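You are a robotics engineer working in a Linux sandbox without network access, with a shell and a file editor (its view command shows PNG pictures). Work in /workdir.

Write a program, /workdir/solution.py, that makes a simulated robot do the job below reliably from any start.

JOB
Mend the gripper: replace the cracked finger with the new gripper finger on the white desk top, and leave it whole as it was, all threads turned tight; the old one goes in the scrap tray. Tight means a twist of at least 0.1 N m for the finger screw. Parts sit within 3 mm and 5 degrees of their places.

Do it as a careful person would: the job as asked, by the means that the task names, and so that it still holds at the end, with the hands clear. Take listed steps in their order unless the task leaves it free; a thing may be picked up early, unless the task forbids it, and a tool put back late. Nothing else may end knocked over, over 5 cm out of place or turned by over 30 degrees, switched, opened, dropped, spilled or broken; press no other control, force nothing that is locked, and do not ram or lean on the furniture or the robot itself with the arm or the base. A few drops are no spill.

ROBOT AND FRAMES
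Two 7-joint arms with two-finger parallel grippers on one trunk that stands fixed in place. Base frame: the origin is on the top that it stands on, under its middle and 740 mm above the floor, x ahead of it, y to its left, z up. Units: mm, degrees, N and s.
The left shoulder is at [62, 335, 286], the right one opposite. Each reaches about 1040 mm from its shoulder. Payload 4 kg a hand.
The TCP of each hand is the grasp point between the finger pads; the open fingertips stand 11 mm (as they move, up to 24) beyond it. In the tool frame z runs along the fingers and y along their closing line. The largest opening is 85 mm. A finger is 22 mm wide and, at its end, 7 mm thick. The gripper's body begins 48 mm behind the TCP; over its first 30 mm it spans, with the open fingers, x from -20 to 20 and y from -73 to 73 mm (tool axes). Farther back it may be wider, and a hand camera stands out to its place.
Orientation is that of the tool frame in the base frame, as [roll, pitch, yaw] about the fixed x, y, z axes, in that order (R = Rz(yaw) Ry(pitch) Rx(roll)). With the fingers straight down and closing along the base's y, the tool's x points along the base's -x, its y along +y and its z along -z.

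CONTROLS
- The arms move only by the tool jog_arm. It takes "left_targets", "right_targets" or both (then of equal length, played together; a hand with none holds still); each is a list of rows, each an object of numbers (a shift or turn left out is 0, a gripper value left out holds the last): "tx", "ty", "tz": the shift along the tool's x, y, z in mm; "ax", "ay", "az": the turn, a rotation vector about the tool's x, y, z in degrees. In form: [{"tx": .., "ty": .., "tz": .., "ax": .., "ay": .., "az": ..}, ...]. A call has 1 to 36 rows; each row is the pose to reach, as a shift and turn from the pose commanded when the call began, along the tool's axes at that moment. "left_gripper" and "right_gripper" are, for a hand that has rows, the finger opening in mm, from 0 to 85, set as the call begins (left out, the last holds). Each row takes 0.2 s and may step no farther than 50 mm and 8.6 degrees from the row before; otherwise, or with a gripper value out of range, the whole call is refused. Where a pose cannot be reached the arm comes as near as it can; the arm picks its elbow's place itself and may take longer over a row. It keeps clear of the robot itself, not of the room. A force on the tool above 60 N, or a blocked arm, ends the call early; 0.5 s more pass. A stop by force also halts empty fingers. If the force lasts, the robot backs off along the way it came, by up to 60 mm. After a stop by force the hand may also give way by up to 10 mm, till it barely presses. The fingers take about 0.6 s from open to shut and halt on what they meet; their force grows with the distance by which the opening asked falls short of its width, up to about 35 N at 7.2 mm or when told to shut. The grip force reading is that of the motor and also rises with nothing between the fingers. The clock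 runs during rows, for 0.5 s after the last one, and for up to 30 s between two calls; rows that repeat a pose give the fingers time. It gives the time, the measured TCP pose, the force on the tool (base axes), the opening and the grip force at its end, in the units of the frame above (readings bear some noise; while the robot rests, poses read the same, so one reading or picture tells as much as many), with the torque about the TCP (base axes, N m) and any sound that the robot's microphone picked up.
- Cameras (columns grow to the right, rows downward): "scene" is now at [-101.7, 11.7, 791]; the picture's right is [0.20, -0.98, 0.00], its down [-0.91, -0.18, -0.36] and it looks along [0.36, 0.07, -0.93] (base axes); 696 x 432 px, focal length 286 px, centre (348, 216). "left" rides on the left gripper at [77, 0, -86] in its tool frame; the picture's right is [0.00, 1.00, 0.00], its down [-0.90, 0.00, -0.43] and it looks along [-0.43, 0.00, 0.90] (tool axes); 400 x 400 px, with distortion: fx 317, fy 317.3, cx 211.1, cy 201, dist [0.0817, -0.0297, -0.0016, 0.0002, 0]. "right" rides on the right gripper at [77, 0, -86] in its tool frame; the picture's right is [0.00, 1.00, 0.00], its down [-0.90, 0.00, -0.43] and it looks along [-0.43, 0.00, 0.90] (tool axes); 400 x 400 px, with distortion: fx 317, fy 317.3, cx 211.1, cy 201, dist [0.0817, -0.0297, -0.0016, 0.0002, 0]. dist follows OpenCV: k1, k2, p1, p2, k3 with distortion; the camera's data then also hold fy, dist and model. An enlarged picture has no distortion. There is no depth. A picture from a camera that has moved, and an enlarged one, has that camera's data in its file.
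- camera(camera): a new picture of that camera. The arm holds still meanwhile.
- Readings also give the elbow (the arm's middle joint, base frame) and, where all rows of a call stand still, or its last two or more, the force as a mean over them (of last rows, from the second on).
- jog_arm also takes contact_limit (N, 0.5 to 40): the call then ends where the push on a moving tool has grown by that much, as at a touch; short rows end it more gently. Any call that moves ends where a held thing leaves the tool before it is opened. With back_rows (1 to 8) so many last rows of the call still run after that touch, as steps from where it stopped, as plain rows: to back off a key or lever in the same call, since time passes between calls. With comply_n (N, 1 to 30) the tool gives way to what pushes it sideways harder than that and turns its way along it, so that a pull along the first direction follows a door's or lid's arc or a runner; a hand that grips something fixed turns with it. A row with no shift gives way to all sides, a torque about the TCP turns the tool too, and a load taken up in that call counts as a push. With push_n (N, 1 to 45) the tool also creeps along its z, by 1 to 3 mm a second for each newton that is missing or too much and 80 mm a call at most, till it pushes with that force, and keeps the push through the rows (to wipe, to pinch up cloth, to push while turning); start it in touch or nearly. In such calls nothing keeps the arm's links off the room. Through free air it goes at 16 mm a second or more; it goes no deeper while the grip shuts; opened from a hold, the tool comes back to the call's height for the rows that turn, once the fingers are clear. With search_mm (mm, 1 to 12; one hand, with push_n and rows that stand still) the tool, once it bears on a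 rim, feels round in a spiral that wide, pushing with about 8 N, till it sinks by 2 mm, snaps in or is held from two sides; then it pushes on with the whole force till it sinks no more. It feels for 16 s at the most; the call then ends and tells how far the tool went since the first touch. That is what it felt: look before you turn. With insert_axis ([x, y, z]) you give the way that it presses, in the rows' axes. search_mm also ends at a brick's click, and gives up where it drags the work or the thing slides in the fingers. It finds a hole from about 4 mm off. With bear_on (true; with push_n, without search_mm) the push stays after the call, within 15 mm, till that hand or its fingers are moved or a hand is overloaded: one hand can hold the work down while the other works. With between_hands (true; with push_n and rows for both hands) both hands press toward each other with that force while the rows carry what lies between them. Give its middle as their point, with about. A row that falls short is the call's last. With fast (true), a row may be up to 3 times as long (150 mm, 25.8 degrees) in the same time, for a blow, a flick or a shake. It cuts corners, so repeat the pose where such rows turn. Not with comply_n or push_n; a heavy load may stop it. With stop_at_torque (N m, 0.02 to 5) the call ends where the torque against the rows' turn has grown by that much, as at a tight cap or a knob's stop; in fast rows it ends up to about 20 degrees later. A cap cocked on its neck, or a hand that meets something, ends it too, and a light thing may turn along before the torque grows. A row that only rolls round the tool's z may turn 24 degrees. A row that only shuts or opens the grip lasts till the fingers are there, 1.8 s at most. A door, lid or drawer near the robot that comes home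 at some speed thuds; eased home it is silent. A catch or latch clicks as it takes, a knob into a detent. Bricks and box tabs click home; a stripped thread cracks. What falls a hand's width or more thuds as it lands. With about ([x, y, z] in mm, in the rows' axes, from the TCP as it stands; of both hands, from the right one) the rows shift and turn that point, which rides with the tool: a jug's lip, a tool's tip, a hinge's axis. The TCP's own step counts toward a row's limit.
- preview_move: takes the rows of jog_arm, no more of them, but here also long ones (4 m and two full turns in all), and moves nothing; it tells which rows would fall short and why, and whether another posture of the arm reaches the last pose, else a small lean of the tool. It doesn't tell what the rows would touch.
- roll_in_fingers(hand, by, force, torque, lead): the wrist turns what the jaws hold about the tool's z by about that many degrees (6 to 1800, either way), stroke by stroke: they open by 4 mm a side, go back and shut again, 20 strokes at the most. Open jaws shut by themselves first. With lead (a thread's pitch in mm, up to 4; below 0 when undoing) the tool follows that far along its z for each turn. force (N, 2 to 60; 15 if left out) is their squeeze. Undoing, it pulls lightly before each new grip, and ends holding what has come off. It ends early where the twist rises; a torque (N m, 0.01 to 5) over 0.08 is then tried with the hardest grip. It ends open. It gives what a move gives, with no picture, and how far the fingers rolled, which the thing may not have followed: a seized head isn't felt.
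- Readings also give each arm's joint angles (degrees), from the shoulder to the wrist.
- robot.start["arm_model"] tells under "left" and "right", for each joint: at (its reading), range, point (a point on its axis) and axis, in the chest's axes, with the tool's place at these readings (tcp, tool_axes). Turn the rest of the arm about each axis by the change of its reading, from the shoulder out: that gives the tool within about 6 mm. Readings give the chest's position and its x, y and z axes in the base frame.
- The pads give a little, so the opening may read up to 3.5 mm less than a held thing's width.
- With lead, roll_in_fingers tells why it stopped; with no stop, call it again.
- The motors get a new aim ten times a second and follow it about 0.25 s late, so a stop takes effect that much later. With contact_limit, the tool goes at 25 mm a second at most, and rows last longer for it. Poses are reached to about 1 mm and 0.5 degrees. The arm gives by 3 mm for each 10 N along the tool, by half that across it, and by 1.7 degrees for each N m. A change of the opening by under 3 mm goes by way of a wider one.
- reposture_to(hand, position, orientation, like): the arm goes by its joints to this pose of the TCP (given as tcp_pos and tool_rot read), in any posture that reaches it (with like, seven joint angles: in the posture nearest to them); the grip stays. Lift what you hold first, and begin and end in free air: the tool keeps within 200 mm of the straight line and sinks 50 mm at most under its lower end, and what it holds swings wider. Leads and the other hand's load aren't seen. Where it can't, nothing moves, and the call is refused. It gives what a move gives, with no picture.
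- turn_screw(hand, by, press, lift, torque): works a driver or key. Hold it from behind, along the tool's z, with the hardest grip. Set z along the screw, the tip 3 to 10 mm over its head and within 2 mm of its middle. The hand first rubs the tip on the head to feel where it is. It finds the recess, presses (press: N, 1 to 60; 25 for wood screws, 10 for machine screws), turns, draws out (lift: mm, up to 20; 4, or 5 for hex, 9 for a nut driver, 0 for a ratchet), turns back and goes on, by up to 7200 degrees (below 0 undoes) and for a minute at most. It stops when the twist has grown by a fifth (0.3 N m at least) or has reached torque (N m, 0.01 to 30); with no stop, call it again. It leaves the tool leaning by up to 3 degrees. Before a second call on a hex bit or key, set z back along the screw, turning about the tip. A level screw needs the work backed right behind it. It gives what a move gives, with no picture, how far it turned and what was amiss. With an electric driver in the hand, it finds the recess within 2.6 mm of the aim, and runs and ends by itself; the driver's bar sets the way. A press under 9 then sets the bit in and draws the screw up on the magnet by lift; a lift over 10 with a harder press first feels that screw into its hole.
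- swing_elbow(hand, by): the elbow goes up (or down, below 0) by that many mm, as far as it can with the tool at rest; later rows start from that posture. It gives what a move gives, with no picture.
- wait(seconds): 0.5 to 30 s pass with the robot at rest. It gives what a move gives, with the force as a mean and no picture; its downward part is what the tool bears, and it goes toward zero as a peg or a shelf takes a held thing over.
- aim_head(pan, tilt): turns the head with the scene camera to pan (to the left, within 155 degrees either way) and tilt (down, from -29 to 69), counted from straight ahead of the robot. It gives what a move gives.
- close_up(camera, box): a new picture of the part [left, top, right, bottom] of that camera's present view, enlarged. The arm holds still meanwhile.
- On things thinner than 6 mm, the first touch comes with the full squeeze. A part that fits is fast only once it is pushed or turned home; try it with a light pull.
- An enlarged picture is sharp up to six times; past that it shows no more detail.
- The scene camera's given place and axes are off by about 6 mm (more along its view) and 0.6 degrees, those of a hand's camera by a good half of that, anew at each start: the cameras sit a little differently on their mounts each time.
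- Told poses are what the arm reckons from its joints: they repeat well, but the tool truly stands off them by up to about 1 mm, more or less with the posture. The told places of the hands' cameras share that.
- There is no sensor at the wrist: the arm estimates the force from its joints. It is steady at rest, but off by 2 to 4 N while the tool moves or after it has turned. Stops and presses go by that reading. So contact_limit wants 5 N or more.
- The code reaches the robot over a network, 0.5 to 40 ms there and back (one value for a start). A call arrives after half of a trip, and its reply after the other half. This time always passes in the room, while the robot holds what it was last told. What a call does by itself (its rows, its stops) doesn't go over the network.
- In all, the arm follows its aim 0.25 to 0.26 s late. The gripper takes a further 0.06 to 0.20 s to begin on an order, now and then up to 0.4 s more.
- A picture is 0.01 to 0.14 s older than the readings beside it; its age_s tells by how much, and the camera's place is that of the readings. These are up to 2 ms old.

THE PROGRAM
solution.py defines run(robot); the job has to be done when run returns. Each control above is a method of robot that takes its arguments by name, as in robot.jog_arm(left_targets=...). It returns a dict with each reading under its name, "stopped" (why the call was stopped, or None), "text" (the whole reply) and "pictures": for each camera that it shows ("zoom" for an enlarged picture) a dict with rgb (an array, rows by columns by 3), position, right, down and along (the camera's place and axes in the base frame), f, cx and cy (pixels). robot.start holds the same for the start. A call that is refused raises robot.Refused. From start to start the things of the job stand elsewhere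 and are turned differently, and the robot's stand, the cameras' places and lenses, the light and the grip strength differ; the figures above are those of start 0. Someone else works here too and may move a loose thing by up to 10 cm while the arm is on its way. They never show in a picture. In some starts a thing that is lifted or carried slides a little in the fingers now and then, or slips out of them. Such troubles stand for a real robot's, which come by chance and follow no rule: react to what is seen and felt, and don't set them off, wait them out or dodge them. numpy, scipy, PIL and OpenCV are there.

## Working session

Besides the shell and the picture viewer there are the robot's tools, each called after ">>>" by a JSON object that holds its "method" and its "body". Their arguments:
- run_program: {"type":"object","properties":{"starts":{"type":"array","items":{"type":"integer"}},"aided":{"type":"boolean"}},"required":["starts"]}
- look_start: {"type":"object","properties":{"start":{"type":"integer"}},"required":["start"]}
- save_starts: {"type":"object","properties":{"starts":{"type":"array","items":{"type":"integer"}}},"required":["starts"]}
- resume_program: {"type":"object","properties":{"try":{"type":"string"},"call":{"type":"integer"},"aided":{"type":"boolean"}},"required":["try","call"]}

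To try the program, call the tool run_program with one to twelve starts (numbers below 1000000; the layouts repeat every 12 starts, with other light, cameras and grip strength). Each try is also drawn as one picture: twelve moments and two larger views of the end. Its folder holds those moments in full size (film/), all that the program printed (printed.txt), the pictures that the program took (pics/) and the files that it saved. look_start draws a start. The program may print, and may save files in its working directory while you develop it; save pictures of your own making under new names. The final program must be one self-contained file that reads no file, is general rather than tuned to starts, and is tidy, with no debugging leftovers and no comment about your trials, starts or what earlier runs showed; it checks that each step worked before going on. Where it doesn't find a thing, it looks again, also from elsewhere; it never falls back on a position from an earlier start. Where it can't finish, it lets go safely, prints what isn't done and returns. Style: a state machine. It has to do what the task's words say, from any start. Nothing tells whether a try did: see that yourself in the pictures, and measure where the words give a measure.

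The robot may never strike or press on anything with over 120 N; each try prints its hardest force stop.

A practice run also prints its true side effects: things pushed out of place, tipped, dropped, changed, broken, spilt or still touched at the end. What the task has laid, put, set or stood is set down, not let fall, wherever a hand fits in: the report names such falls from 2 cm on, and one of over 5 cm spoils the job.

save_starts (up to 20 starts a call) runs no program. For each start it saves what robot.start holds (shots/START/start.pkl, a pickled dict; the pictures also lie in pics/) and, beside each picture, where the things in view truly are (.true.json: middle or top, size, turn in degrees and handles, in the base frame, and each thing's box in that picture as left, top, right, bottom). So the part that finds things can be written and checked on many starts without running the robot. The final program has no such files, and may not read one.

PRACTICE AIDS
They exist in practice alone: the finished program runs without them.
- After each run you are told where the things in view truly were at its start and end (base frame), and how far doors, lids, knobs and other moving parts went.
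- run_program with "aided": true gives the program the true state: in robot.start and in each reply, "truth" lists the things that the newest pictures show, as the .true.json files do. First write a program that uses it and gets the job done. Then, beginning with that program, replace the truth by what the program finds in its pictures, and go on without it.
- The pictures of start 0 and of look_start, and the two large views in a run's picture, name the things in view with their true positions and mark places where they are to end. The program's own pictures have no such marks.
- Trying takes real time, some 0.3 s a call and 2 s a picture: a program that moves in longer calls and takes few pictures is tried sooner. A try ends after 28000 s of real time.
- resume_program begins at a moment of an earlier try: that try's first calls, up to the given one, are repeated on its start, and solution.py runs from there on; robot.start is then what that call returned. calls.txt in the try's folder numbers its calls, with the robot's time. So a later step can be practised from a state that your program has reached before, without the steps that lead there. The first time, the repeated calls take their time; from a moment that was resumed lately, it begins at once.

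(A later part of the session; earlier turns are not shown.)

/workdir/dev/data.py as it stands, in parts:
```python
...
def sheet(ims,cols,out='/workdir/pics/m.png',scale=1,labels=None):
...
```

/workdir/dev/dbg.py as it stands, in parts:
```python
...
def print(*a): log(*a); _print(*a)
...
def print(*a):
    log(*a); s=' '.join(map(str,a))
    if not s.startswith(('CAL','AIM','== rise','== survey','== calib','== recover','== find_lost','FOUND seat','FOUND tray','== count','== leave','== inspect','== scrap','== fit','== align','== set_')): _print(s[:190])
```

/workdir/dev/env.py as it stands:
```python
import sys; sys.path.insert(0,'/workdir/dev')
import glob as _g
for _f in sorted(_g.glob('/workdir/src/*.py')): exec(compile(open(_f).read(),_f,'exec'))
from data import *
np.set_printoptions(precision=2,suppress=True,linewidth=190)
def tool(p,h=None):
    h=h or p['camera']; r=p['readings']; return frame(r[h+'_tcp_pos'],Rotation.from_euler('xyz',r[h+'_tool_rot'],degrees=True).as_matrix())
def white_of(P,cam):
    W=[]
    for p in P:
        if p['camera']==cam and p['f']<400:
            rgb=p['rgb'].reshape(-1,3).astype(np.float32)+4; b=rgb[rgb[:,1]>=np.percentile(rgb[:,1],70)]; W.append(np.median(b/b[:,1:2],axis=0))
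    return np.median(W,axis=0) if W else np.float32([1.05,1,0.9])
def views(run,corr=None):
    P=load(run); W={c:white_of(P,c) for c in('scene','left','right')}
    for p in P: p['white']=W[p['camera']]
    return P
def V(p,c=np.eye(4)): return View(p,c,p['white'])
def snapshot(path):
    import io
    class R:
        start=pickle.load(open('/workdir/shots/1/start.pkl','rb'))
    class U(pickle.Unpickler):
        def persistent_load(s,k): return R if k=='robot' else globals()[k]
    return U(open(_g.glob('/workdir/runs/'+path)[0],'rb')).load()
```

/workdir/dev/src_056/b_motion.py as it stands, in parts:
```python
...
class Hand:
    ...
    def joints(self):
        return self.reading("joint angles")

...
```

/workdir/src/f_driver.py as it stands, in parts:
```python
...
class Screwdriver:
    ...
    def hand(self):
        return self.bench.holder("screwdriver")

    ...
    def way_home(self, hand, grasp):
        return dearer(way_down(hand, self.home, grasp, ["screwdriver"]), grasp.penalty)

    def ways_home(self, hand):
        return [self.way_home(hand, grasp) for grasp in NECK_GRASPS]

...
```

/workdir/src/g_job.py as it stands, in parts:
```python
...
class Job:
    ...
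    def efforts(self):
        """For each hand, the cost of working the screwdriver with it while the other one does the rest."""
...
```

View /workdir/runs/058_start102/film.png

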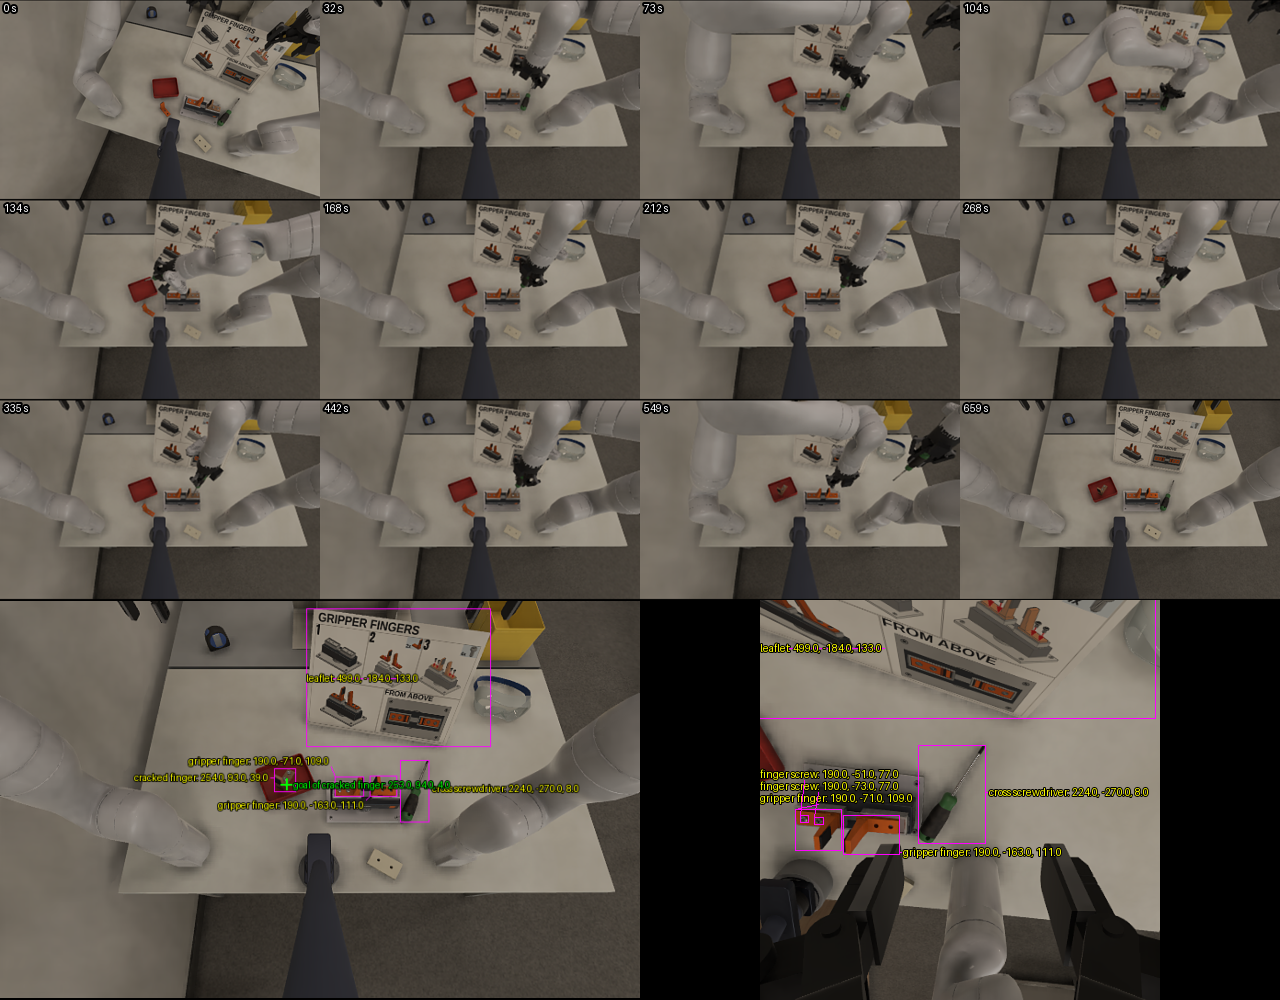

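```bash
cd /workdir; head -c 2500 runs/058_start87/printed.txt; echo; sed -n '/== pass_driver_back call 599/,/== lay_driver call 612/p' runs/058_start87/log.txt | cut -c1-210 | head -50
```

```text
   REFUSED reposture_to reposture_to was refused: it found no way there; nothing moved
   REFUSED reposture_to reposture_to was refused: it found no way there; nothing moved
   REFUSED reposture_to reposture_to was refused: it found no way there; nothing moved
   REFUSED reposture_to reposture_to was refused: it found no way there; nothing moved
== pick_driver call 44 t 88 cpu 9
GOT screwdriver right DRIVER_GRASPS[44] op 28.1 at [  14.2 -402.7   17.7] yaw -24.0 tilt 3 stopover False
== pass_driver call 55 t 109 cpu 11
== undo_screws call 67 t 133 cpu 12
undo_screws: the screwdriver has slipped out of the fingers
FIT 0.98 [ 388.85 -111.94   35.38] [-0.56 -0.81 -0.17]
== pick_driver call 82 t 166 cpu 14
GOT screwdriver left DRIVER_GRASPS[74] op 32.0 at [ 388.9 -111.9   35.4] yaw -124.6 tilt 10 stopover [ 363.6 -276.4   17.7] yaw -135.0 tilt 3
== stop_over call 91 t 192 cpu 22
== pick_driver call 98 t 204 cpu 23
GOT screwdriver left DRIVER_GRASPS[10] op 27.7 at [ 363.5 -275.7   17.7] yaw -136.3 tilt 3 stopover False
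== pass_driver call 108 t 218 cpu 25
== undo_screws call 118 t 247 cpu 25
TIP [  1.31  -2.85 156.  ] collar 0.89 op 36.3 azimuth -50 ok False pads [ 0.7 -0.   0. ]
== regrip_driver call 126 t 261 cpu 26
== pass_driver call 135 t 283 cpu 27
== undo_screws call 146 t 312 cpu 28
TIP [  0.63  -1.66 155.49] collar 0.74 op 28.7 azimuth -50 ok True pads [ 0.8 -0.   0. ]
TIP [  1.32  -1.12 155.49] collar 0.75 op 29.0 azimuth -50 ok True pads [ 0.5 -0.   0. ]
== take_old_finger call 316 t 670 cpu 30
GOT old finger left UPRIGHT_GRASPS[0] op 22.1 at [ 189.3 -269.7   74. ] yaw -89.6 tilt 0 stopover False
== take_new_finger call 339 t 705 cpu 32
GOT new finger left UPRIGHT_GRASPS[0] op 22.1 at [ 364.3 -155.2    0. ] yaw 140.6 tilt 0 stopover False
== take_screw call 371 t 749 cpu 36
== take_screw call 395 t 781 cpu 38
== tighten_screws call 418 t 811 cpu 40
TIP [  1.94  -0.78 155.39] collar 1.21 op 29.0 azimuth -50 ok True pads [ 0.9 -0.   0. ]
== check_screws call 566 t 1134 cpu 41
TIP [  1.96  -0.77 155.49] collar 1.62 op 29.0 azimuth -50 ok True pads [ 1.5 -0.   0. ]
== pass_driver_back call 599 t 1170 cpu 42
== lay_driver call 609 t 1192 cpu 42
lay_driver: no clear way for the left arm
== lay_driver call 610 t 1196 cpu 42
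lay_driver: no clear way for the left arm
== lay_driver call 611 t 1197 cpu 43
lay_driver: no clear way for the left arm
== lay_driver call 612 t 1199 cpu 43
lay_driver: no clear way for the left arm
== lay_driver call 613 t 1201 cpu 43
l
== pass_driver_back call 599 t 1170 cpu 42
MEET 4.861276568501671 0.29811246972816946 [221.57 -48.92 259.66] [-0.45  0.78 -0.43]
  600 repos t 1171.6 r [189.9, -265.4, 348.0] [179.3, -0.1, -23.1] F [0.3, -0.2, -1.8] op 29.0 35.7 q [26, -23, -1, 116, 0, 88, -49] like [28, -23, 0, 116, 1, 88, -51]  
  601 repos t 1175.0 r [224.8, -202.8, 335.0] [-157.6, 22.8, 12.1] F [-0.2, 0.0, -0.3] op 29.0 35.8 q [10, 1, 4, 110, -20, 94, 4] like [7, 1, 0, 109, -20, 94, 4]  
  602 repos t 1178.5 r [254.2, -89.7, 264.6] [-115.4, 0.3, 30.0] F [0.9, -2.1, 0.5] op 29.0 35.9 q [-17, 26, -21, 124, -48, 75, 57] like [-17, 26, -22, 125, -48, 75, 57]  
  603 jog_a t 1179.6 l [377.1, 291.0, 430.0] [179.9, 0.0, -6.8] F [1.5, -0.2, -1.9] op 46.5 0.2 q [10, 1, 4, 83, 0, 96, 0]   
  604 repos t 1184.8 l [171.1, -23.5, 301.5] [144.4, 42.8, 106.6] F [-1.2, 3.2, 0.6] op 46.5 0.1 q [110, 6, -5, 128, 64, 64, 85] like [115, 5, 0, 129, 63, 64, 85]  
  605 jog_a t 1185.6 l [193.1, -33.6, 283.1] [144.4, 42.8, 106.8] F [-3.4, 3.5, -0.3] op 46.5 0.0 q [107, 8, -3, 130, 68, 59, 82]   
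  606 jog_a t 1188.9 l [222.4, -48.5, 259.1] [144.4, 42.8, 106.8] F [-0.2, 0.6, 0.3] op 46.5 0.0 q [102, 12, 0, 132, 76, 53, 78]   
PRESS short -0.78
  607 jog_a t 1190.0 l [221.3, -49.0, 259.2] [144.3, 42.6, 106.7] F [0.8, 0.5, 0.1] op 27.1 35.7 q [102, 12, 0, 132, 76, 53, 78]   
  608 jog_a t 1191.2 r [254.2, -89.9, 264.3] [-115.4, 0.2, 30.0] F [0.3, -1.5, 1.8] op 56.1 0.0 q [-17, 27, -21, 124, -48, 75, 58]   
  609 jog_a t 1192.1 r [294.9, -160.4, 302.7] [-115.5, 0.1, 29.9] F [-0.8, -1.1, 1.3] op 56.1 0.1 q [-24, 25, -18, 114, -40, 89, 54]   
== lay_driver call 609 t 1192 cpu 42
  610 repos t 1195.7 r [284.9, -459.9, 430.4] [180.0, 0.0, -30.0] F [1.8, 1.4, -0.5] op 56.1 0.0 q [-31, -7, 0, 90, 0, 97, 0] like [-30, -7, 0, 91, 0, 97, 0]  
lay_driver: no clear way for the left arm
== recover call 610 t 1196 cpu 42
== lay_driver call 610 t 1196 cpu 42
  611 repos t 1197.0 r [224.5, -425.3, 429.6] [179.9, 0.0, -29.9] F [1.2, -0.8, 1.2] op 56.1 0.2 q [-30, -17, 0, 97, 0, 99, 0] like [-30, -17, 0, 97, 0, 99, 0]  
lay_driver: no clear way for the left arm
== recover call 611 t 1197 cpu 43
== lay_driver call 611 t 1197 cpu 43
  612 repos t 1199.2 r [184.7, -547.3, 429.9] [-179.7, 0.1, -59.9] F [0.5, -0.6, 0.8] op 56.1 0.1 q [-59, -8, 2, 92, 0, 97, 0] like [-60, -8, 0, 92, 0, 97, 0]  
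lay_driver: no clear way for the left arm
== recover call 612 t 1199 cpu 43
== lay_driver call 612 t 1199 cpu 43
```

```bash
cd /workdir; sed -n '/== take_old_finger call 236/,/== take_old_finger call 292/p' runs/058_start99/log.txt | cut -c1-200 | head -48
```

```text
== take_old_finger call 236 t 485 cpu 12
  237 repos t 490.9 l [330.5, 152.6, 248.2] [178.5, 1.2, 12.2] F [0.6, 1.0, -1.5] op 28.8 26.0 q [34, 6, 3, 112, -3, 62, -42] like [32, 6, 0, 112, -2, 62, -43]  
  238 repos t 493.7 l [377.3, 290.9, 239.8] [180.0, -0.1, -7.0] F [0.9, 0.2, -0.4] op 28.8 26.2 q [11, 6, 5, 113, 0, 60, 1] like [7, 6, 0, 113, 0, 61, 0]  
  239 repos t 500.0 r [189.0, -171.7, 259.6] [180.0, 30.0, 90.1] F [1.1, 2.1, -0.9] op 46.8 0.1 q [65, 10, -3, 113, 11, 85, 18] like [68, 10, 0, 113, 11, 85, 19]  
  240 jog_a t 500.9 r [189.0, -171.7, 259.6] [180.0, 30.0, 90.1] F [0.9, 2.2, -0.9] op 39.6 0.0 q [65, 10, -3, 113, 12, 85, 18]   
  241 close_up right t None
CAND old finger []
  242 repos t 504.7 r [377.7, -291.0, 430.2] [-179.8, 0.0, 6.9] F [0.9, 3.2, -2.0] op 39.6 0.0 q [19, 1, 12, 83, 0, 96, 1] like [7, 1, 0, 83, 0, 96, 0]  
  243 close_up scene t None
  244 close_up scene t None
  245 close_up scene t None
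  246 close_up scene t None
  247 close_up scene t None
CAND old finger [(0.86, '[ 184.4 -276.8   74. ] yaw -92.9 tilt 0')]
  248 repos t 508.5 r [189.2, -179.1, 259.6] [179.7, 30.0, 86.9] F [0.2, 2.1, -2.5] op 39.6 0.0 q [63, 10, -3, 114, 11, 85, 17] like [66, 10, 0, 113, 11, 85, 18]  
  249 jog_a t 509.2 r [189.3, -179.2, 259.6] [179.7, 30.0, 86.8] F [0.4, 2.0, -2.2] op 39.6 0.0 q [63, 10, -3, 114, 11, 85, 17]   
  250 close_up right t None
CAND old finger []
  251 repos t 513.0 r [377.8, -291.0, 430.5] [179.9, 0.1, 6.9] F [-0.8, 2.9, -1.5] op 39.6 0.0 q [21, 1, 15, 83, 0, 96, 0] like [7, 1, 0, 83, 0, 96, 0]  
  252 close_up scene t None
  253 close_up scene t None
  254 close_up scene t None
  255 close_up scene t None
  256 close_up scene t None
CAND old finger [(0.86, '[ 184.5 -276.8   74. ] yaw -92.9 tilt 0')]
  257 repos t 516.7 r [189.2, -179.2, 259.5] [179.8, 30.0, 87.0] F [2.5, 2.8, -1.9] op 39.6 0.2 q [63, 10, -3, 114, 11, 85, 17] like [66, 10, 0, 113, 11, 85, 18]  
  258 jog_a t 517.4 r [189.6, -179.2, 259.7] [179.8, 29.9, 86.9] F [2.0, 2.9, -1.8] op 39.6 0.1 q [63, 10, -3, 113, 11, 85, 17]   
  259 close_up right t None
CAND old finger []
  260 repos t 521.1 r [377.9, -290.9, 430.3] [-179.8, 0.2, 7.0] F [0.0, 2.8, -1.2] op 39.6 0.1 q [20, 1, 14, 83, 0, 96, 1] like [7, 1, 0, 83, 0, 96, 0]  
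  261 close_up scene t None
  262 close_up scene t None
  263 close_up scene t None
  264 close_up scene t None
  265 close_up scene t None
CAND old finger [(0.89, '[ 184.8 -276.8   74. ] yaw -91.8 tilt 0')]
  266 repos t 524.8 r [188.1, -179.9, 259.4] [180.0, 30.1, 88.2] F [-0.2, 3.5, -2.4] op 39.6 0.1 q [64, 10, -3, 114, 11, 85, 18] like [67, 10, 0, 114, 11, 85, 18]  
  267 jog_a t 525.5 r [188.1, -179.7, 259.6] [179.9, 30.0, 88.1] F [-0.1, 3.7, -2.3] op 39.6 0.0 q [64, 10, -3, 114, 11, 85, 18]   
  268 close_up right t None
CAND old finger []
  269 repos t 529.2 r [377.9, -291.6, 430.6] [-179.9, 0.1, 7.1] F [-0.5, 3.3, -2.2] op 39.6 0.1 q [17, 1, 10, 83, 0, 96, 1] like [7, 1, 0, 83, 0, 96, 0]  
  270 close_up scene t None
  271 close_up scene t None
  272 close_up scene t None
  273 close_up scene t None
  274 close_up scene t None
CAND old finger [(0.89, '[ 184.6 -276.6   74. ] yaw -91.5 tilt 0')]
  275 repos t 533.0 r [187.4, -179.6, 259.6] [-180.0, 29.8, 88.6] F [0.6, 2.8, -1.4] op 39.6 0.1 q [64, 10, -2, 114, 11, 85, 18] like [67, 10, 0, 114, 11, 85, 18]  
```

View /workdir/runs/058_start98/film.png

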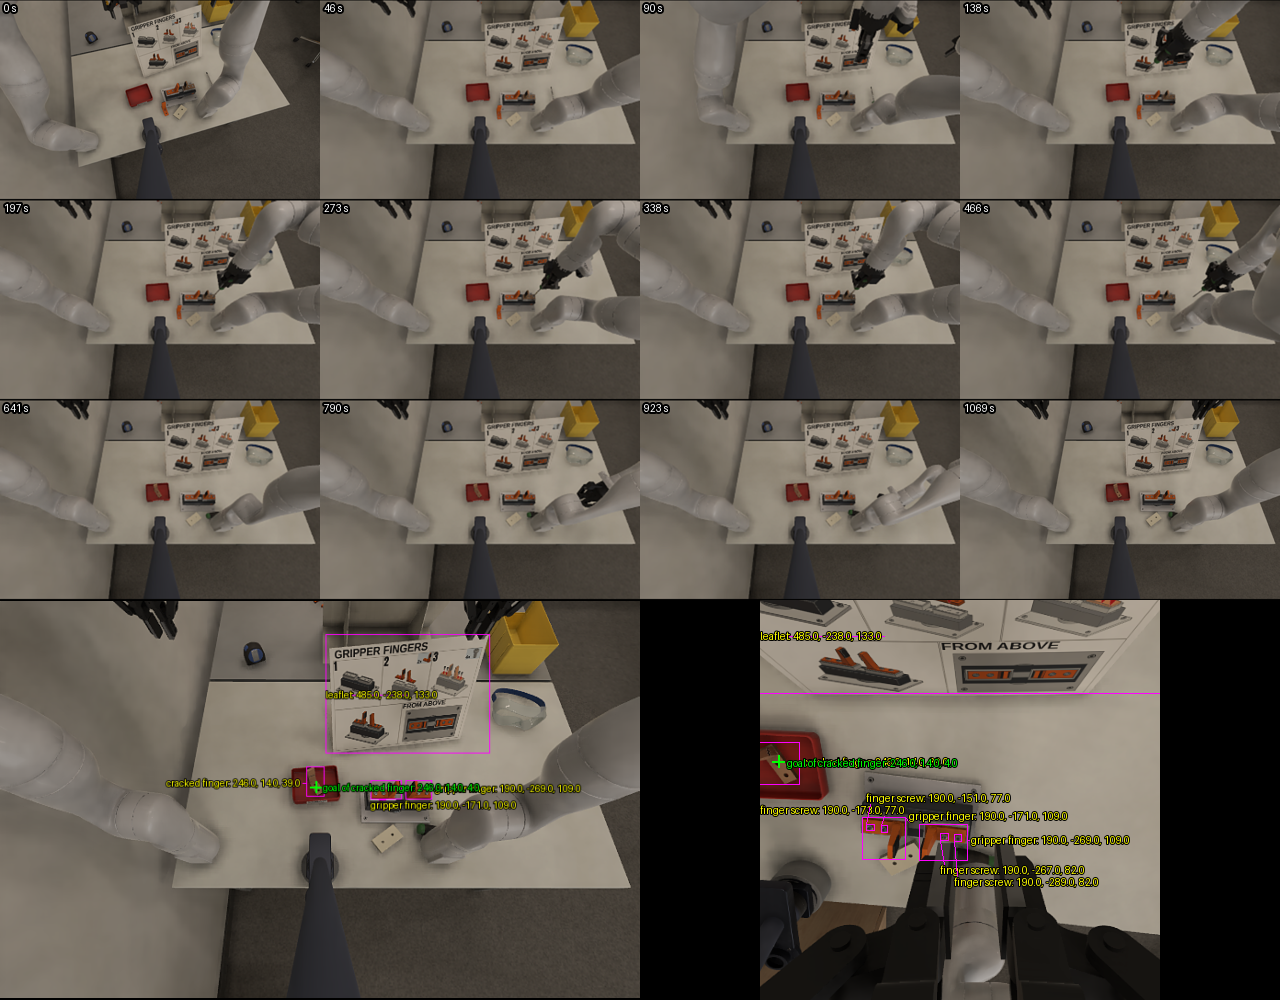

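```bash
cd /workdir; cat > /tmp/t4.py <<'E'
exec(open('/workdir/dev/env.py').read())
P=views('058_start99')
ims=[p['rgb'] for p in P if p['n'] in (241,250)]
P2=views('058_start102')
ims+=[p['rgb'] for p in P2 if p['n'] in (258,)]
sheet(ims,3)
job=snapshot('058_start87/snap_0609_lay_driver.pkl'); b=job.bench; d=job.driver
for h in b.hands: print(h.name,sorted(round(w.cost,1) for w in d.ways_home(h))[:8])
w=d.way_home(d.hand,d.hand.grasp); print(w.cost,w.joints.round(0),w.poses[0][:3,3],w.poses[1][:3,2])
job=snapshot('058_start87/snap_0098_pick_driver.pkl'); print({h.name:e for h,e in job.efforts().items()})
E
python3 /tmp/t4.py; sed -n '/== lay_driver call 502/,$p' runs/058_start96/log.txt | cut -c1-200 | head -30
```

```text
left [np.float64(9.9), np.float64(inf), np.float64(inf), np.float64(inf), np.float64(inf), np.float64(inf), np.float64(inf), np.float64(inf)]
right [np.float64(4.3), np.float64(4.8), np.float64(5.5), np.float64(5.8), np.float64(7.0), np.float64(7.3), np.float64(7.7), np.float64(8.0)]
9.940991372046863 [[ 73.  77.   0.  17. -37.  83. -40.]
 [ 73.  82.   0.  21. -37.  76. -35.]
 [ 66.  74.   0.  18. -36.  88. -36.]] [ 107.56 -434.35  109.66] [-0.54 -0.24 -0.8 ]
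{'left': np.float64(13.758848859770115), 'right': np.float64(10.890915764864449)}
== lay_driver call 502 t 1046 cpu 34
  503 repos t 1049.1 r [284.9, -460.7, 430.4] [-179.7, 0.1, -30.1] F [0.8, 3.1, -1.9] op 55.3 0.0 q [-31, -7, 0, 90, 0, 97, 1] like [-30, -7, 0, 90, 0, 97, 0]  
   REFUSED reposture_to reposture_to was refused: it found no way there; nothing moved
   REFUSED reposture_to reposture_to was refused: it found no way there; nothing moved
  504 repos t 1051.0 l [202.4, 51.3, 215.8] [174.6, 20.6, 147.9] F [3.3, -1.3, 1.3] op 25.9 42.6 q [-30, -8, -101, 128, 14, 39, 129] like [-20, -8, -96, 129, 17, 41, 123]  
   REFUSED reposture_to reposture_to was refused: it found no way there; nothing moved
   REFUSED reposture_to reposture_to was refused: it found no way there; nothing moved
   REFUSED reposture_to reposture_to was refused: it found no way there; nothing moved
   REFUSED reposture_to reposture_to was refused: it found no way there; nothing moved
  505 repos t 1053.2 l [247.6, 95.9, 278.4] [-179.7, 7.3, 159.0] F [3.3, -1.1, -0.2] op 25.9 42.6 q [-33, 16, -102, 114, 23, 65, 123] like [-39, 15, -111, 116, 22, 66, 121]  
  506 repos t 1056.5 l [211.0, 182.0, 108.0] [180.0, -23.9, 177.1] F [3.4, -3.5, 2.4] op 25.9 42.9 q [-4, 32, -45, 127, 11, 49, 134] like [-4, 30, -45, 128, 9, 49, 136]  
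  507 jog_a t 1057.6 l [210.0, 181.7, 43.8] [180.0, -23.9, 177.1] F [2.4, -1.9, 1.5] op 25.9 42.6 q [2, 42, -38, 130, 18, 37, 130]   
  508 jog_a t 1060.1 l [210.2, 181.6, 29.9] [-180.0, -23.6, 177.0] F [1.4, -0.6, 1.1] op 25.9 42.7 q [4, 44, -36, 131, 20, 34, 128]  STOP stopped in row 10 (left hand): the force on the tool changed b
  509 jog_a t 1060.8 l [210.3, 181.8, 29.8] [-180.0, -23.9, 177.1] F [-1.6, -0.2, 5.6] op 25.9 43.0 q [3, 44, -36, 130, 20, 35, 129]   
PRESS short 2.40
  510 jog_a t 1061.6 l [210.3, 181.9, 29.9] [-179.9, -24.0, 177.1] F [-1.0, 0.3, 0.8] op 25.9 43.0 q [3, 44, -36, 130, 20, 35, 129]   
  511 jog_a t 1062.5 l [210.3, 181.7, 28.7] [-179.9, -24.3, 177.4] F [-1.4, 0.6, -0.3] op 46.1 0.0 q [3, 44, -36, 130, 20, 35, 129]   
  512 jog_a t 1063.7 l [264.7, 178.6, 146.8] [-179.9, -24.1, 177.3] F [-0.6, 0.2, -0.8] op 46.4 0.0 q [-9, 32, -48, 116, 10, 62, 138]   
  513 close_up left t None
CAND screwdriver [(1.0, '[294.7 173.2  17.8] yaw 175.5 tilt 3'), (0.7, '[194.7 180.2  17.9] yaw -3.7 tilt 3')]
== inspect call 513 t 1064 cpu 35
  514 repos t 1071.7 l [377.4, 290.7, 429.9] [179.9, 0.1, -7.0] F [2.7, 3.3, 3.5] op 46.1 0.1 q [1, 1, -6, 83, 0, 96, 0] like [7, 1, 0, 83, 0, 96, 0]  
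  515 close_up scene t None
  516 close_up scene t None
  517 close_up scene t None
  518 close_up scene t None
  519 close_up scene t None
CAND old finger [(0.97, '[  58.6 -161.7    4. ] yaw 149.6 tilt 0')]
== leave call 519 t 1072 cpu 36
The gripper is mended.
```

View /workdir/pics/m.png

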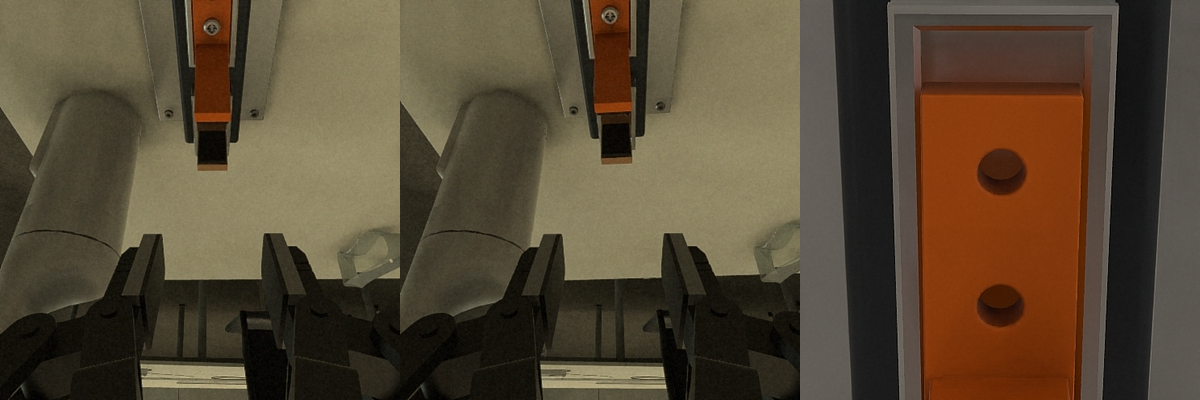

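```bash
cd /workdir; grep -A1 -h "GOT screwdriver.* op [56]\." runs/0[45]*/printed.txt | cut -c1-170 | head -40; grep -h "^FIT" runs/05*/printed.txt | wc -l; sed -n '/== tighten_screws call 307/,/== pick_driver call 391/p' runs/058_start98/log.txt | cut -c1-190 | grep -v close_up | head -60
```

```text
GOT screwdriver right DRIVER_GRASPS[224] op 5.9 at [291.8  -3.6  17.7] yaw 177.8 tilt 3 stopover [380.   30.1  17.7] yaw 90.0 tilt 3
== stop_over call 133 t 278 cpu 46
--
GOT screwdriver right DRIVER_GRASPS[272] op 5.5 at [  99.1 -255.    17.7] yaw -80.5 tilt 3 stopover [ 320.  -190.1   17.7] yaw -90.0 tilt 3
pick_driver: the screwdriver has slipped out of the fingers
--
GOT screwdriver left DRIVER_GRASPS[292] op 5.5 at [ 103.  -261.9   17.7] yaw -83.0 tilt 3 stopover [ 320.  -110.1   17.7] yaw -90.0 tilt 3
pick_driver: the screwdriver has slipped out of the fingers
--
GOT screwdriver left DRIVER_GRASPS[292] op 5.5 at [ 106.5 -263.5   17.7] yaw -86.6 tilt 3 stopover [ 320.  -110.1   17.7] yaw -90.0 tilt 3
pick_driver: the screwdriver has slipped out of the fingers
--
GOT screwdriver right DRIVER_GRASPS[273] op 5.9 at [ 108.1 -263.9   17.7] yaw -90.5 tilt 3 stopover [ 320.  -190.1   17.7] yaw -90.0 tilt 3
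pick_driver: the screwdriver has slipped out of the fingers
--
GOT screwdriver right DRIVER_GRASPS[273] op 5.5 at [ 117.7 -267.4   17.7] yaw -97.0 tilt 3 stopover [ 320.  -190.1   17.7] yaw -90.0 tilt 3
pick_driver: the screwdriver has slipped out of the fingers
--
GOT screwdriver right DRIVER_GRASPS[273] op 5.5 at [ 123.2 -271.7   17.7] yaw -103.6 tilt 3 stopover [ 320.  -190.1   17.7] yaw -90.0 tilt 3
pick_driver: the screwdriver has slipped out of the fingers
--
GOT screwdriver right DRIVER_GRASPS[257] op 5.9 at [ 122.9 -277.4   27.5] yaw -102.3 tilt 8 stopover [ 363.6 -296.4   17.7] yaw -135.0 tilt 3
pick_driver: the screwdriver has slipped out of the fingers
48
== tighten_screws call 307 t 587 cpu 21
  308 repos t 590.7 l [377.3, 291.3, 430.6] [-179.9, -0.1, -6.8] F [0.1, 0.2, -1.1] op 22.9 0.1 q [11, 1, 4, 83, 0, 96, 0] like [7, 1, 0, 83, 0, 96, 0]  
  309 repos t 593.8 r [171.0, -385.8, 279.5] [-178.9, 1.1, -55.4] F [0.0, -0.5, -0.7] op 0.0 16.9 q [-14, -26, 9, 130, 2, 76, -34] like [-13, -25, 9, 129, 2, 76, -35] STOP stopped (right han
tighten_screws: the screwdriver has slipped out of the fingers
== recover call 309 t 594 cpu 21
  310 jog_a t 594.9 r [171.0, -385.8, 279.4] [-178.9, 1.0, -55.4] F [0.2, -0.4, -1.2] op 20.0 0.1 q [-14, -26, 9, 130, 2, 76, -34]   
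== find_lost call 310 t 595 cpu 21
  311 repos t 597.5 r [285.9, -460.1, 429.6] [-179.9, 0.0, -30.0] F [1.1, 2.4, -0.8] op 20.0 0.1 q [-28, -7, 2, 91, 0, 96, 0] like [-30, -7, 0, 90, 0, 97, 0]  
CAND screwdriver [(0.73, '[ 135.2 -359.7   17.7] yaw 111.7 tilt 3')]
  317 repos t 600.3 r [186.9, -361.1, 360.4] [-180.0, -0.2, -44.7] F [1.6, 1.6, -1.2] op 20.0 0.0 q [-14, -26, 0, 115, 0, 91, -31] like [-14, -26, 0, 115, 0, 91, -31]  
  319 repos t 607.1 r [219.7, -317.5, 359.8] [-180.0, -0.1, 89.8] F [-1.2, 2.3, -0.1] op 20.0 0.1 q [7, -22, 2, 113, 1, 89, 84] like [4, -21, 0, 113, 0, 89, 86]  
  321 repos t 611.3 r [118.1, -182.5, 359.7] [-180.0, -0.1, 89.8] F [2.4, 1.7, -0.9] op 20.0 0.0 q [70, -22, 1, 113, 0, 89, 21] like [68, -22, 0, 113, 0, 89, 22]  
FIT 0.96 [  98.46 -261.26   23.79] [ 0.18 -0.98 -0.12]
== pick_driver call 322 t 611 cpu 23
  323 repos t 622.1 r [168.6, -466.0, 132.7] [163.2, 32.7, -87.8] F [2.3, 2.0, -0.8] op 20.0 0.0 q [-55, 29, 0, 122, -2, 66, -26] like [-55, 29, 0, 122, -2, 66, -26]  
  324 jog_a t 623.3 r [168.6, -466.0, 132.7] [163.2, 32.7, -87.8] F [2.1, 2.1, -1.0] op 16.1 0.1 q [-55, 29, 0, 122, -2, 66, -26]   
CAND screwdriver [(0.8, '[  99.2 -255.3   17.7] yaw -80.5 tilt 3')]
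CAND screwdriver [(0.8, '[  99.1 -255.2   17.7] yaw -80.5 tilt 3')]
  327 repos t 624.9 r [171.6, -486.3, 207.1] [171.2, 25.9, -78.8] F [-1.0, 1.5, -3.1] op 16.1 0.1 q [-57, 14, -1, 118, -1, 75, -20] like [-57, 14, 0, 118, -1, 75, -19]  
  328 repos t 626.8 r [185.4, -546.5, 430.1] [-179.9, 0.0, -60.2] F [0.0, 0.5, -1.2] op 16.1 0.1 q [-58, -9, 2, 92, 0, 97, 0] like [-60, -8, 0, 92, 0, 97, 0]  
CAND screwdriver [(0.72, '[ 137.6 -358.8   17.7] yaw 113.3 tilt 3')]
CAND screwdriver []
CAND screwdriver [(0.32, '[  68.8 -266.9   17.7] yaw -59.9 tilt 3')]
CAND screwdriver [(0.72, '[ 137.6 -358.8   17.7] yaw 113.3 tilt 3')]
  336 repos t 629.8 r [137.2, -358.4, 360.0] [-180.0, 0.0, -45.2] F [0.7, 0.3, -0.1] op 16.1 0.0 q [-20, -33, 0, 117, 0, 96, -24] like [-20, -33, 0, 117, 0, 96, -25]  
CAND screwdriver [(0.93, '[  96.8 -258.6   17.7] yaw -78.7 tilt 3'), (0.84, '[ 126.2 -354.4   17.9] yaw 108.4 tilt 3')]
  338 repos t 636.5 r [169.5, -462.9, 132.4] [163.4, 33.0, -87.4] F [0.0, 2.7, -0.8] op 16.1 0.1 q [-55, 29, 0, 122, -2, 66, -26] like [-55, 28, 0, 122, -2, 66, -26]  
  339 jog_a t 637.2 r [169.5, -462.5, 132.4] [163.4, 33.0, -87.2] F [-0.4, 2.9, -0.5] op 16.1 0.0 q [-55, 29, 0, 122, -2, 66, -26]   
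CAND screwdriver [(0.82, '[  98.5 -255.1   17.7] yaw -80.3 tilt 3')]
CAND screwdriver [(0.75, '[  98.6 -255.    17.7] yaw -80.3 tilt 3')]
  342 repos t 638.8 r [172.3, -483.5, 206.7] [171.9, 25.8, -78.3] F [0.9, 2.1, -2.1] op 16.1 0.0 q [-57, 14, 0, 119, -2, 74, -19] like [-56, 14, 0, 119, -2, 75, -19]  
  343 repos t 640.7 r [185.0, -546.6, 430.1] [179.8, 0.0, -60.1] F [1.4, 1.6, -4.1] op 16.1 0.1 q [-57, -8, 2, 92, 0, 97, -1] like [-60, -8, 0, 92, 0, 97, 0]  
CAND screwdriver [(0.68, '[ 137.3 -358.9   17.7] yaw 113.1 tilt 3')]
CAND screwdriver []
CAND screwdriver [(0.34, '[  98.7 -256.3   17.7] yaw -80.4 tilt 3')]
CAND screwdriver [(0.68, '[ 137.3 -358.9   17.7] yaw 113.1 tilt 3')]
  351 repos t 643.7 r [137.4, -359.1, 360.1] [-179.9, 0.1, -45.0] F [1.6, 1.8, -0.7] op 16.1 0.1 q [-20, -33, 0, 117, 0, 96, -24] like [-21, -33, 0, 117, 0, 96, -24]  
CAND screwdriver [(0.93, '[  96.4 -258.2   17.7] yaw -78.6 tilt 3'), (0.82, '[ 126.  -354.    17.9] yaw 108.4 tilt 3')]
  353 repos t 650.5 r [168.7, -462.7, 132.7] [163.3, 32.9, -87.1] F [1.1, 1.1, 1.0] op 16.1 0.0 q [-54, 28, 1, 122, -3, 66, -25] like [-54, 28, 0, 122, -2, 66, -26]  
  354 jog_a t 651.2 r [168.9, -462.6, 133.0] [163.4, 32.8, -87.1] F [1.3, 1.4, 0.5] op 16.1 0.2 q [-54, 28, 1, 122, -3, 66, -25]   
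CAND screwdriver [(0.8, '[  98.8 -255.4   17.7] yaw -80.4 tilt 3')]
CAND screwdriver [(0.78, '[  98.9 -255.3   17.7] yaw -80.5 tilt 3')]
  357 repos t 652.9 r [172.4, -483.6, 207.2] [171.5, 26.0, -78.1] F [0.6, 2.3, -2.4] op 16.1 0.0 q [-56, 14, 1, 119, -1, 75, -19] like [-56, 14, 0, 119, -2, 75, -19]  
  358 repos t 654.8 r [184.9, -547.2, 429.9] [179.9, -0.2, -60.1] F [0.6, 0.8, -1.0] op 16.1 0.1 q [-56, -9, 3, 92, 0, 97, 0] like [-60, -8, 0, 92, 0, 97, 0]  
CAND screwdriver [(0.69, '[ 136.9 -359.1   17.7] yaw 112.8 tilt 3')]
CAND screwdriver []
CAND screwdriver [(0.32, '[  65.9 -268.6   17.7] yaw -57.6 tilt 3')]
CAND screwdriver [(0.69, '[ 136.9 -359.1   17.7] yaw 112.8 tilt 3')]
  366 repos t 657.8 r [137.0, -359.3, 359.8] [179.9, -0.1, -45.2] F [2.5, -0.2, -0.4] op 16.1 0.1 q [-21, -33, 0, 118, 0, 96, -24] like [-21, -33, 0, 117, 0, 96, -24]  
CAND screwdriver [(0.93, '[  96.5 -258.4   17.7] yaw -78.7 tilt 3'), (0.82, '[ 125.5 -354.4   17.9] yaw 108.1 tilt 3')]
  368 repos t 664.7 r [169.0, -462.6, 132.8] [163.0, 33.0, -87.5] F [0.2, 0.7, -0.3] op 16.1 0.2 q [-55, 29, 0, 122, -2, 66, -26] like [-55, 28, 0, 122, -2, 66, -26]  
  369 jog_a t 665.5 r [169.2, -462.6, 133.0] [163.1, 33.0, -87.5] F [0.1, 0.5, -0.5] op 16.1 0.0 q [-55, 29, 0, 122, -2, 66, -26]   
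CAND screwdriver [(0.88, '[  99.1 -255.    17.7] yaw -80.5 tilt 3')]
  371 jog_a t 666.4 r [148.1, -430.4, 84.2] [163.4, 32.9, -89.0] F [0.5, 2.3, -1.9] op 16.1 0.0 q [-55, 34, 0, 131, -4, 52, -25]   
CAND screwdriver [(0.5, '[ 109.8 -253.7   17.7] yaw -87.2 tilt 3')]
  373 jog_a t 667.2 r [136.2, -410.6, 54.5] [163.3, 32.9, -89.0] F [0.1, 1.8, -0.3] op 16.1 0.1 q [-55, 38, 0, 136, -4, 42, -24]   
  374 jog_a t 669.3 r [127.0, -393.8, 28.5] [163.4, 32.8, -88.9] F [0.5, -0.7, -0.3] op 16.1 0.0 q [-55, 43, 0, 140, -5, 34, -24]   
  375 jog_a t 670.2 r [126.8, -393.7, 28.5] [163.4, 32.8, -88.9] F [-0.1, -0.8, -0.5] op 5.5 19.5 q [-55, 43, 0, 140, -5, 34, -24]   
GOT screwdriver right DRIVER_GRASPS[272] op 5.5 at [  99.1 -255.    17.7] yaw -80.5 tilt 3 stopover [ 320.  -190.1   17.7] yaw -90.0 tilt 3
  376 jog_a t 671.1 r [127.9, -394.9, 43.3] [163.7, 32.5, -88.9] F [3.9, -0.3, -6.6] op 5.5 19.5 q [-55, 40, 0, 140, -5, 36, -24]   
```

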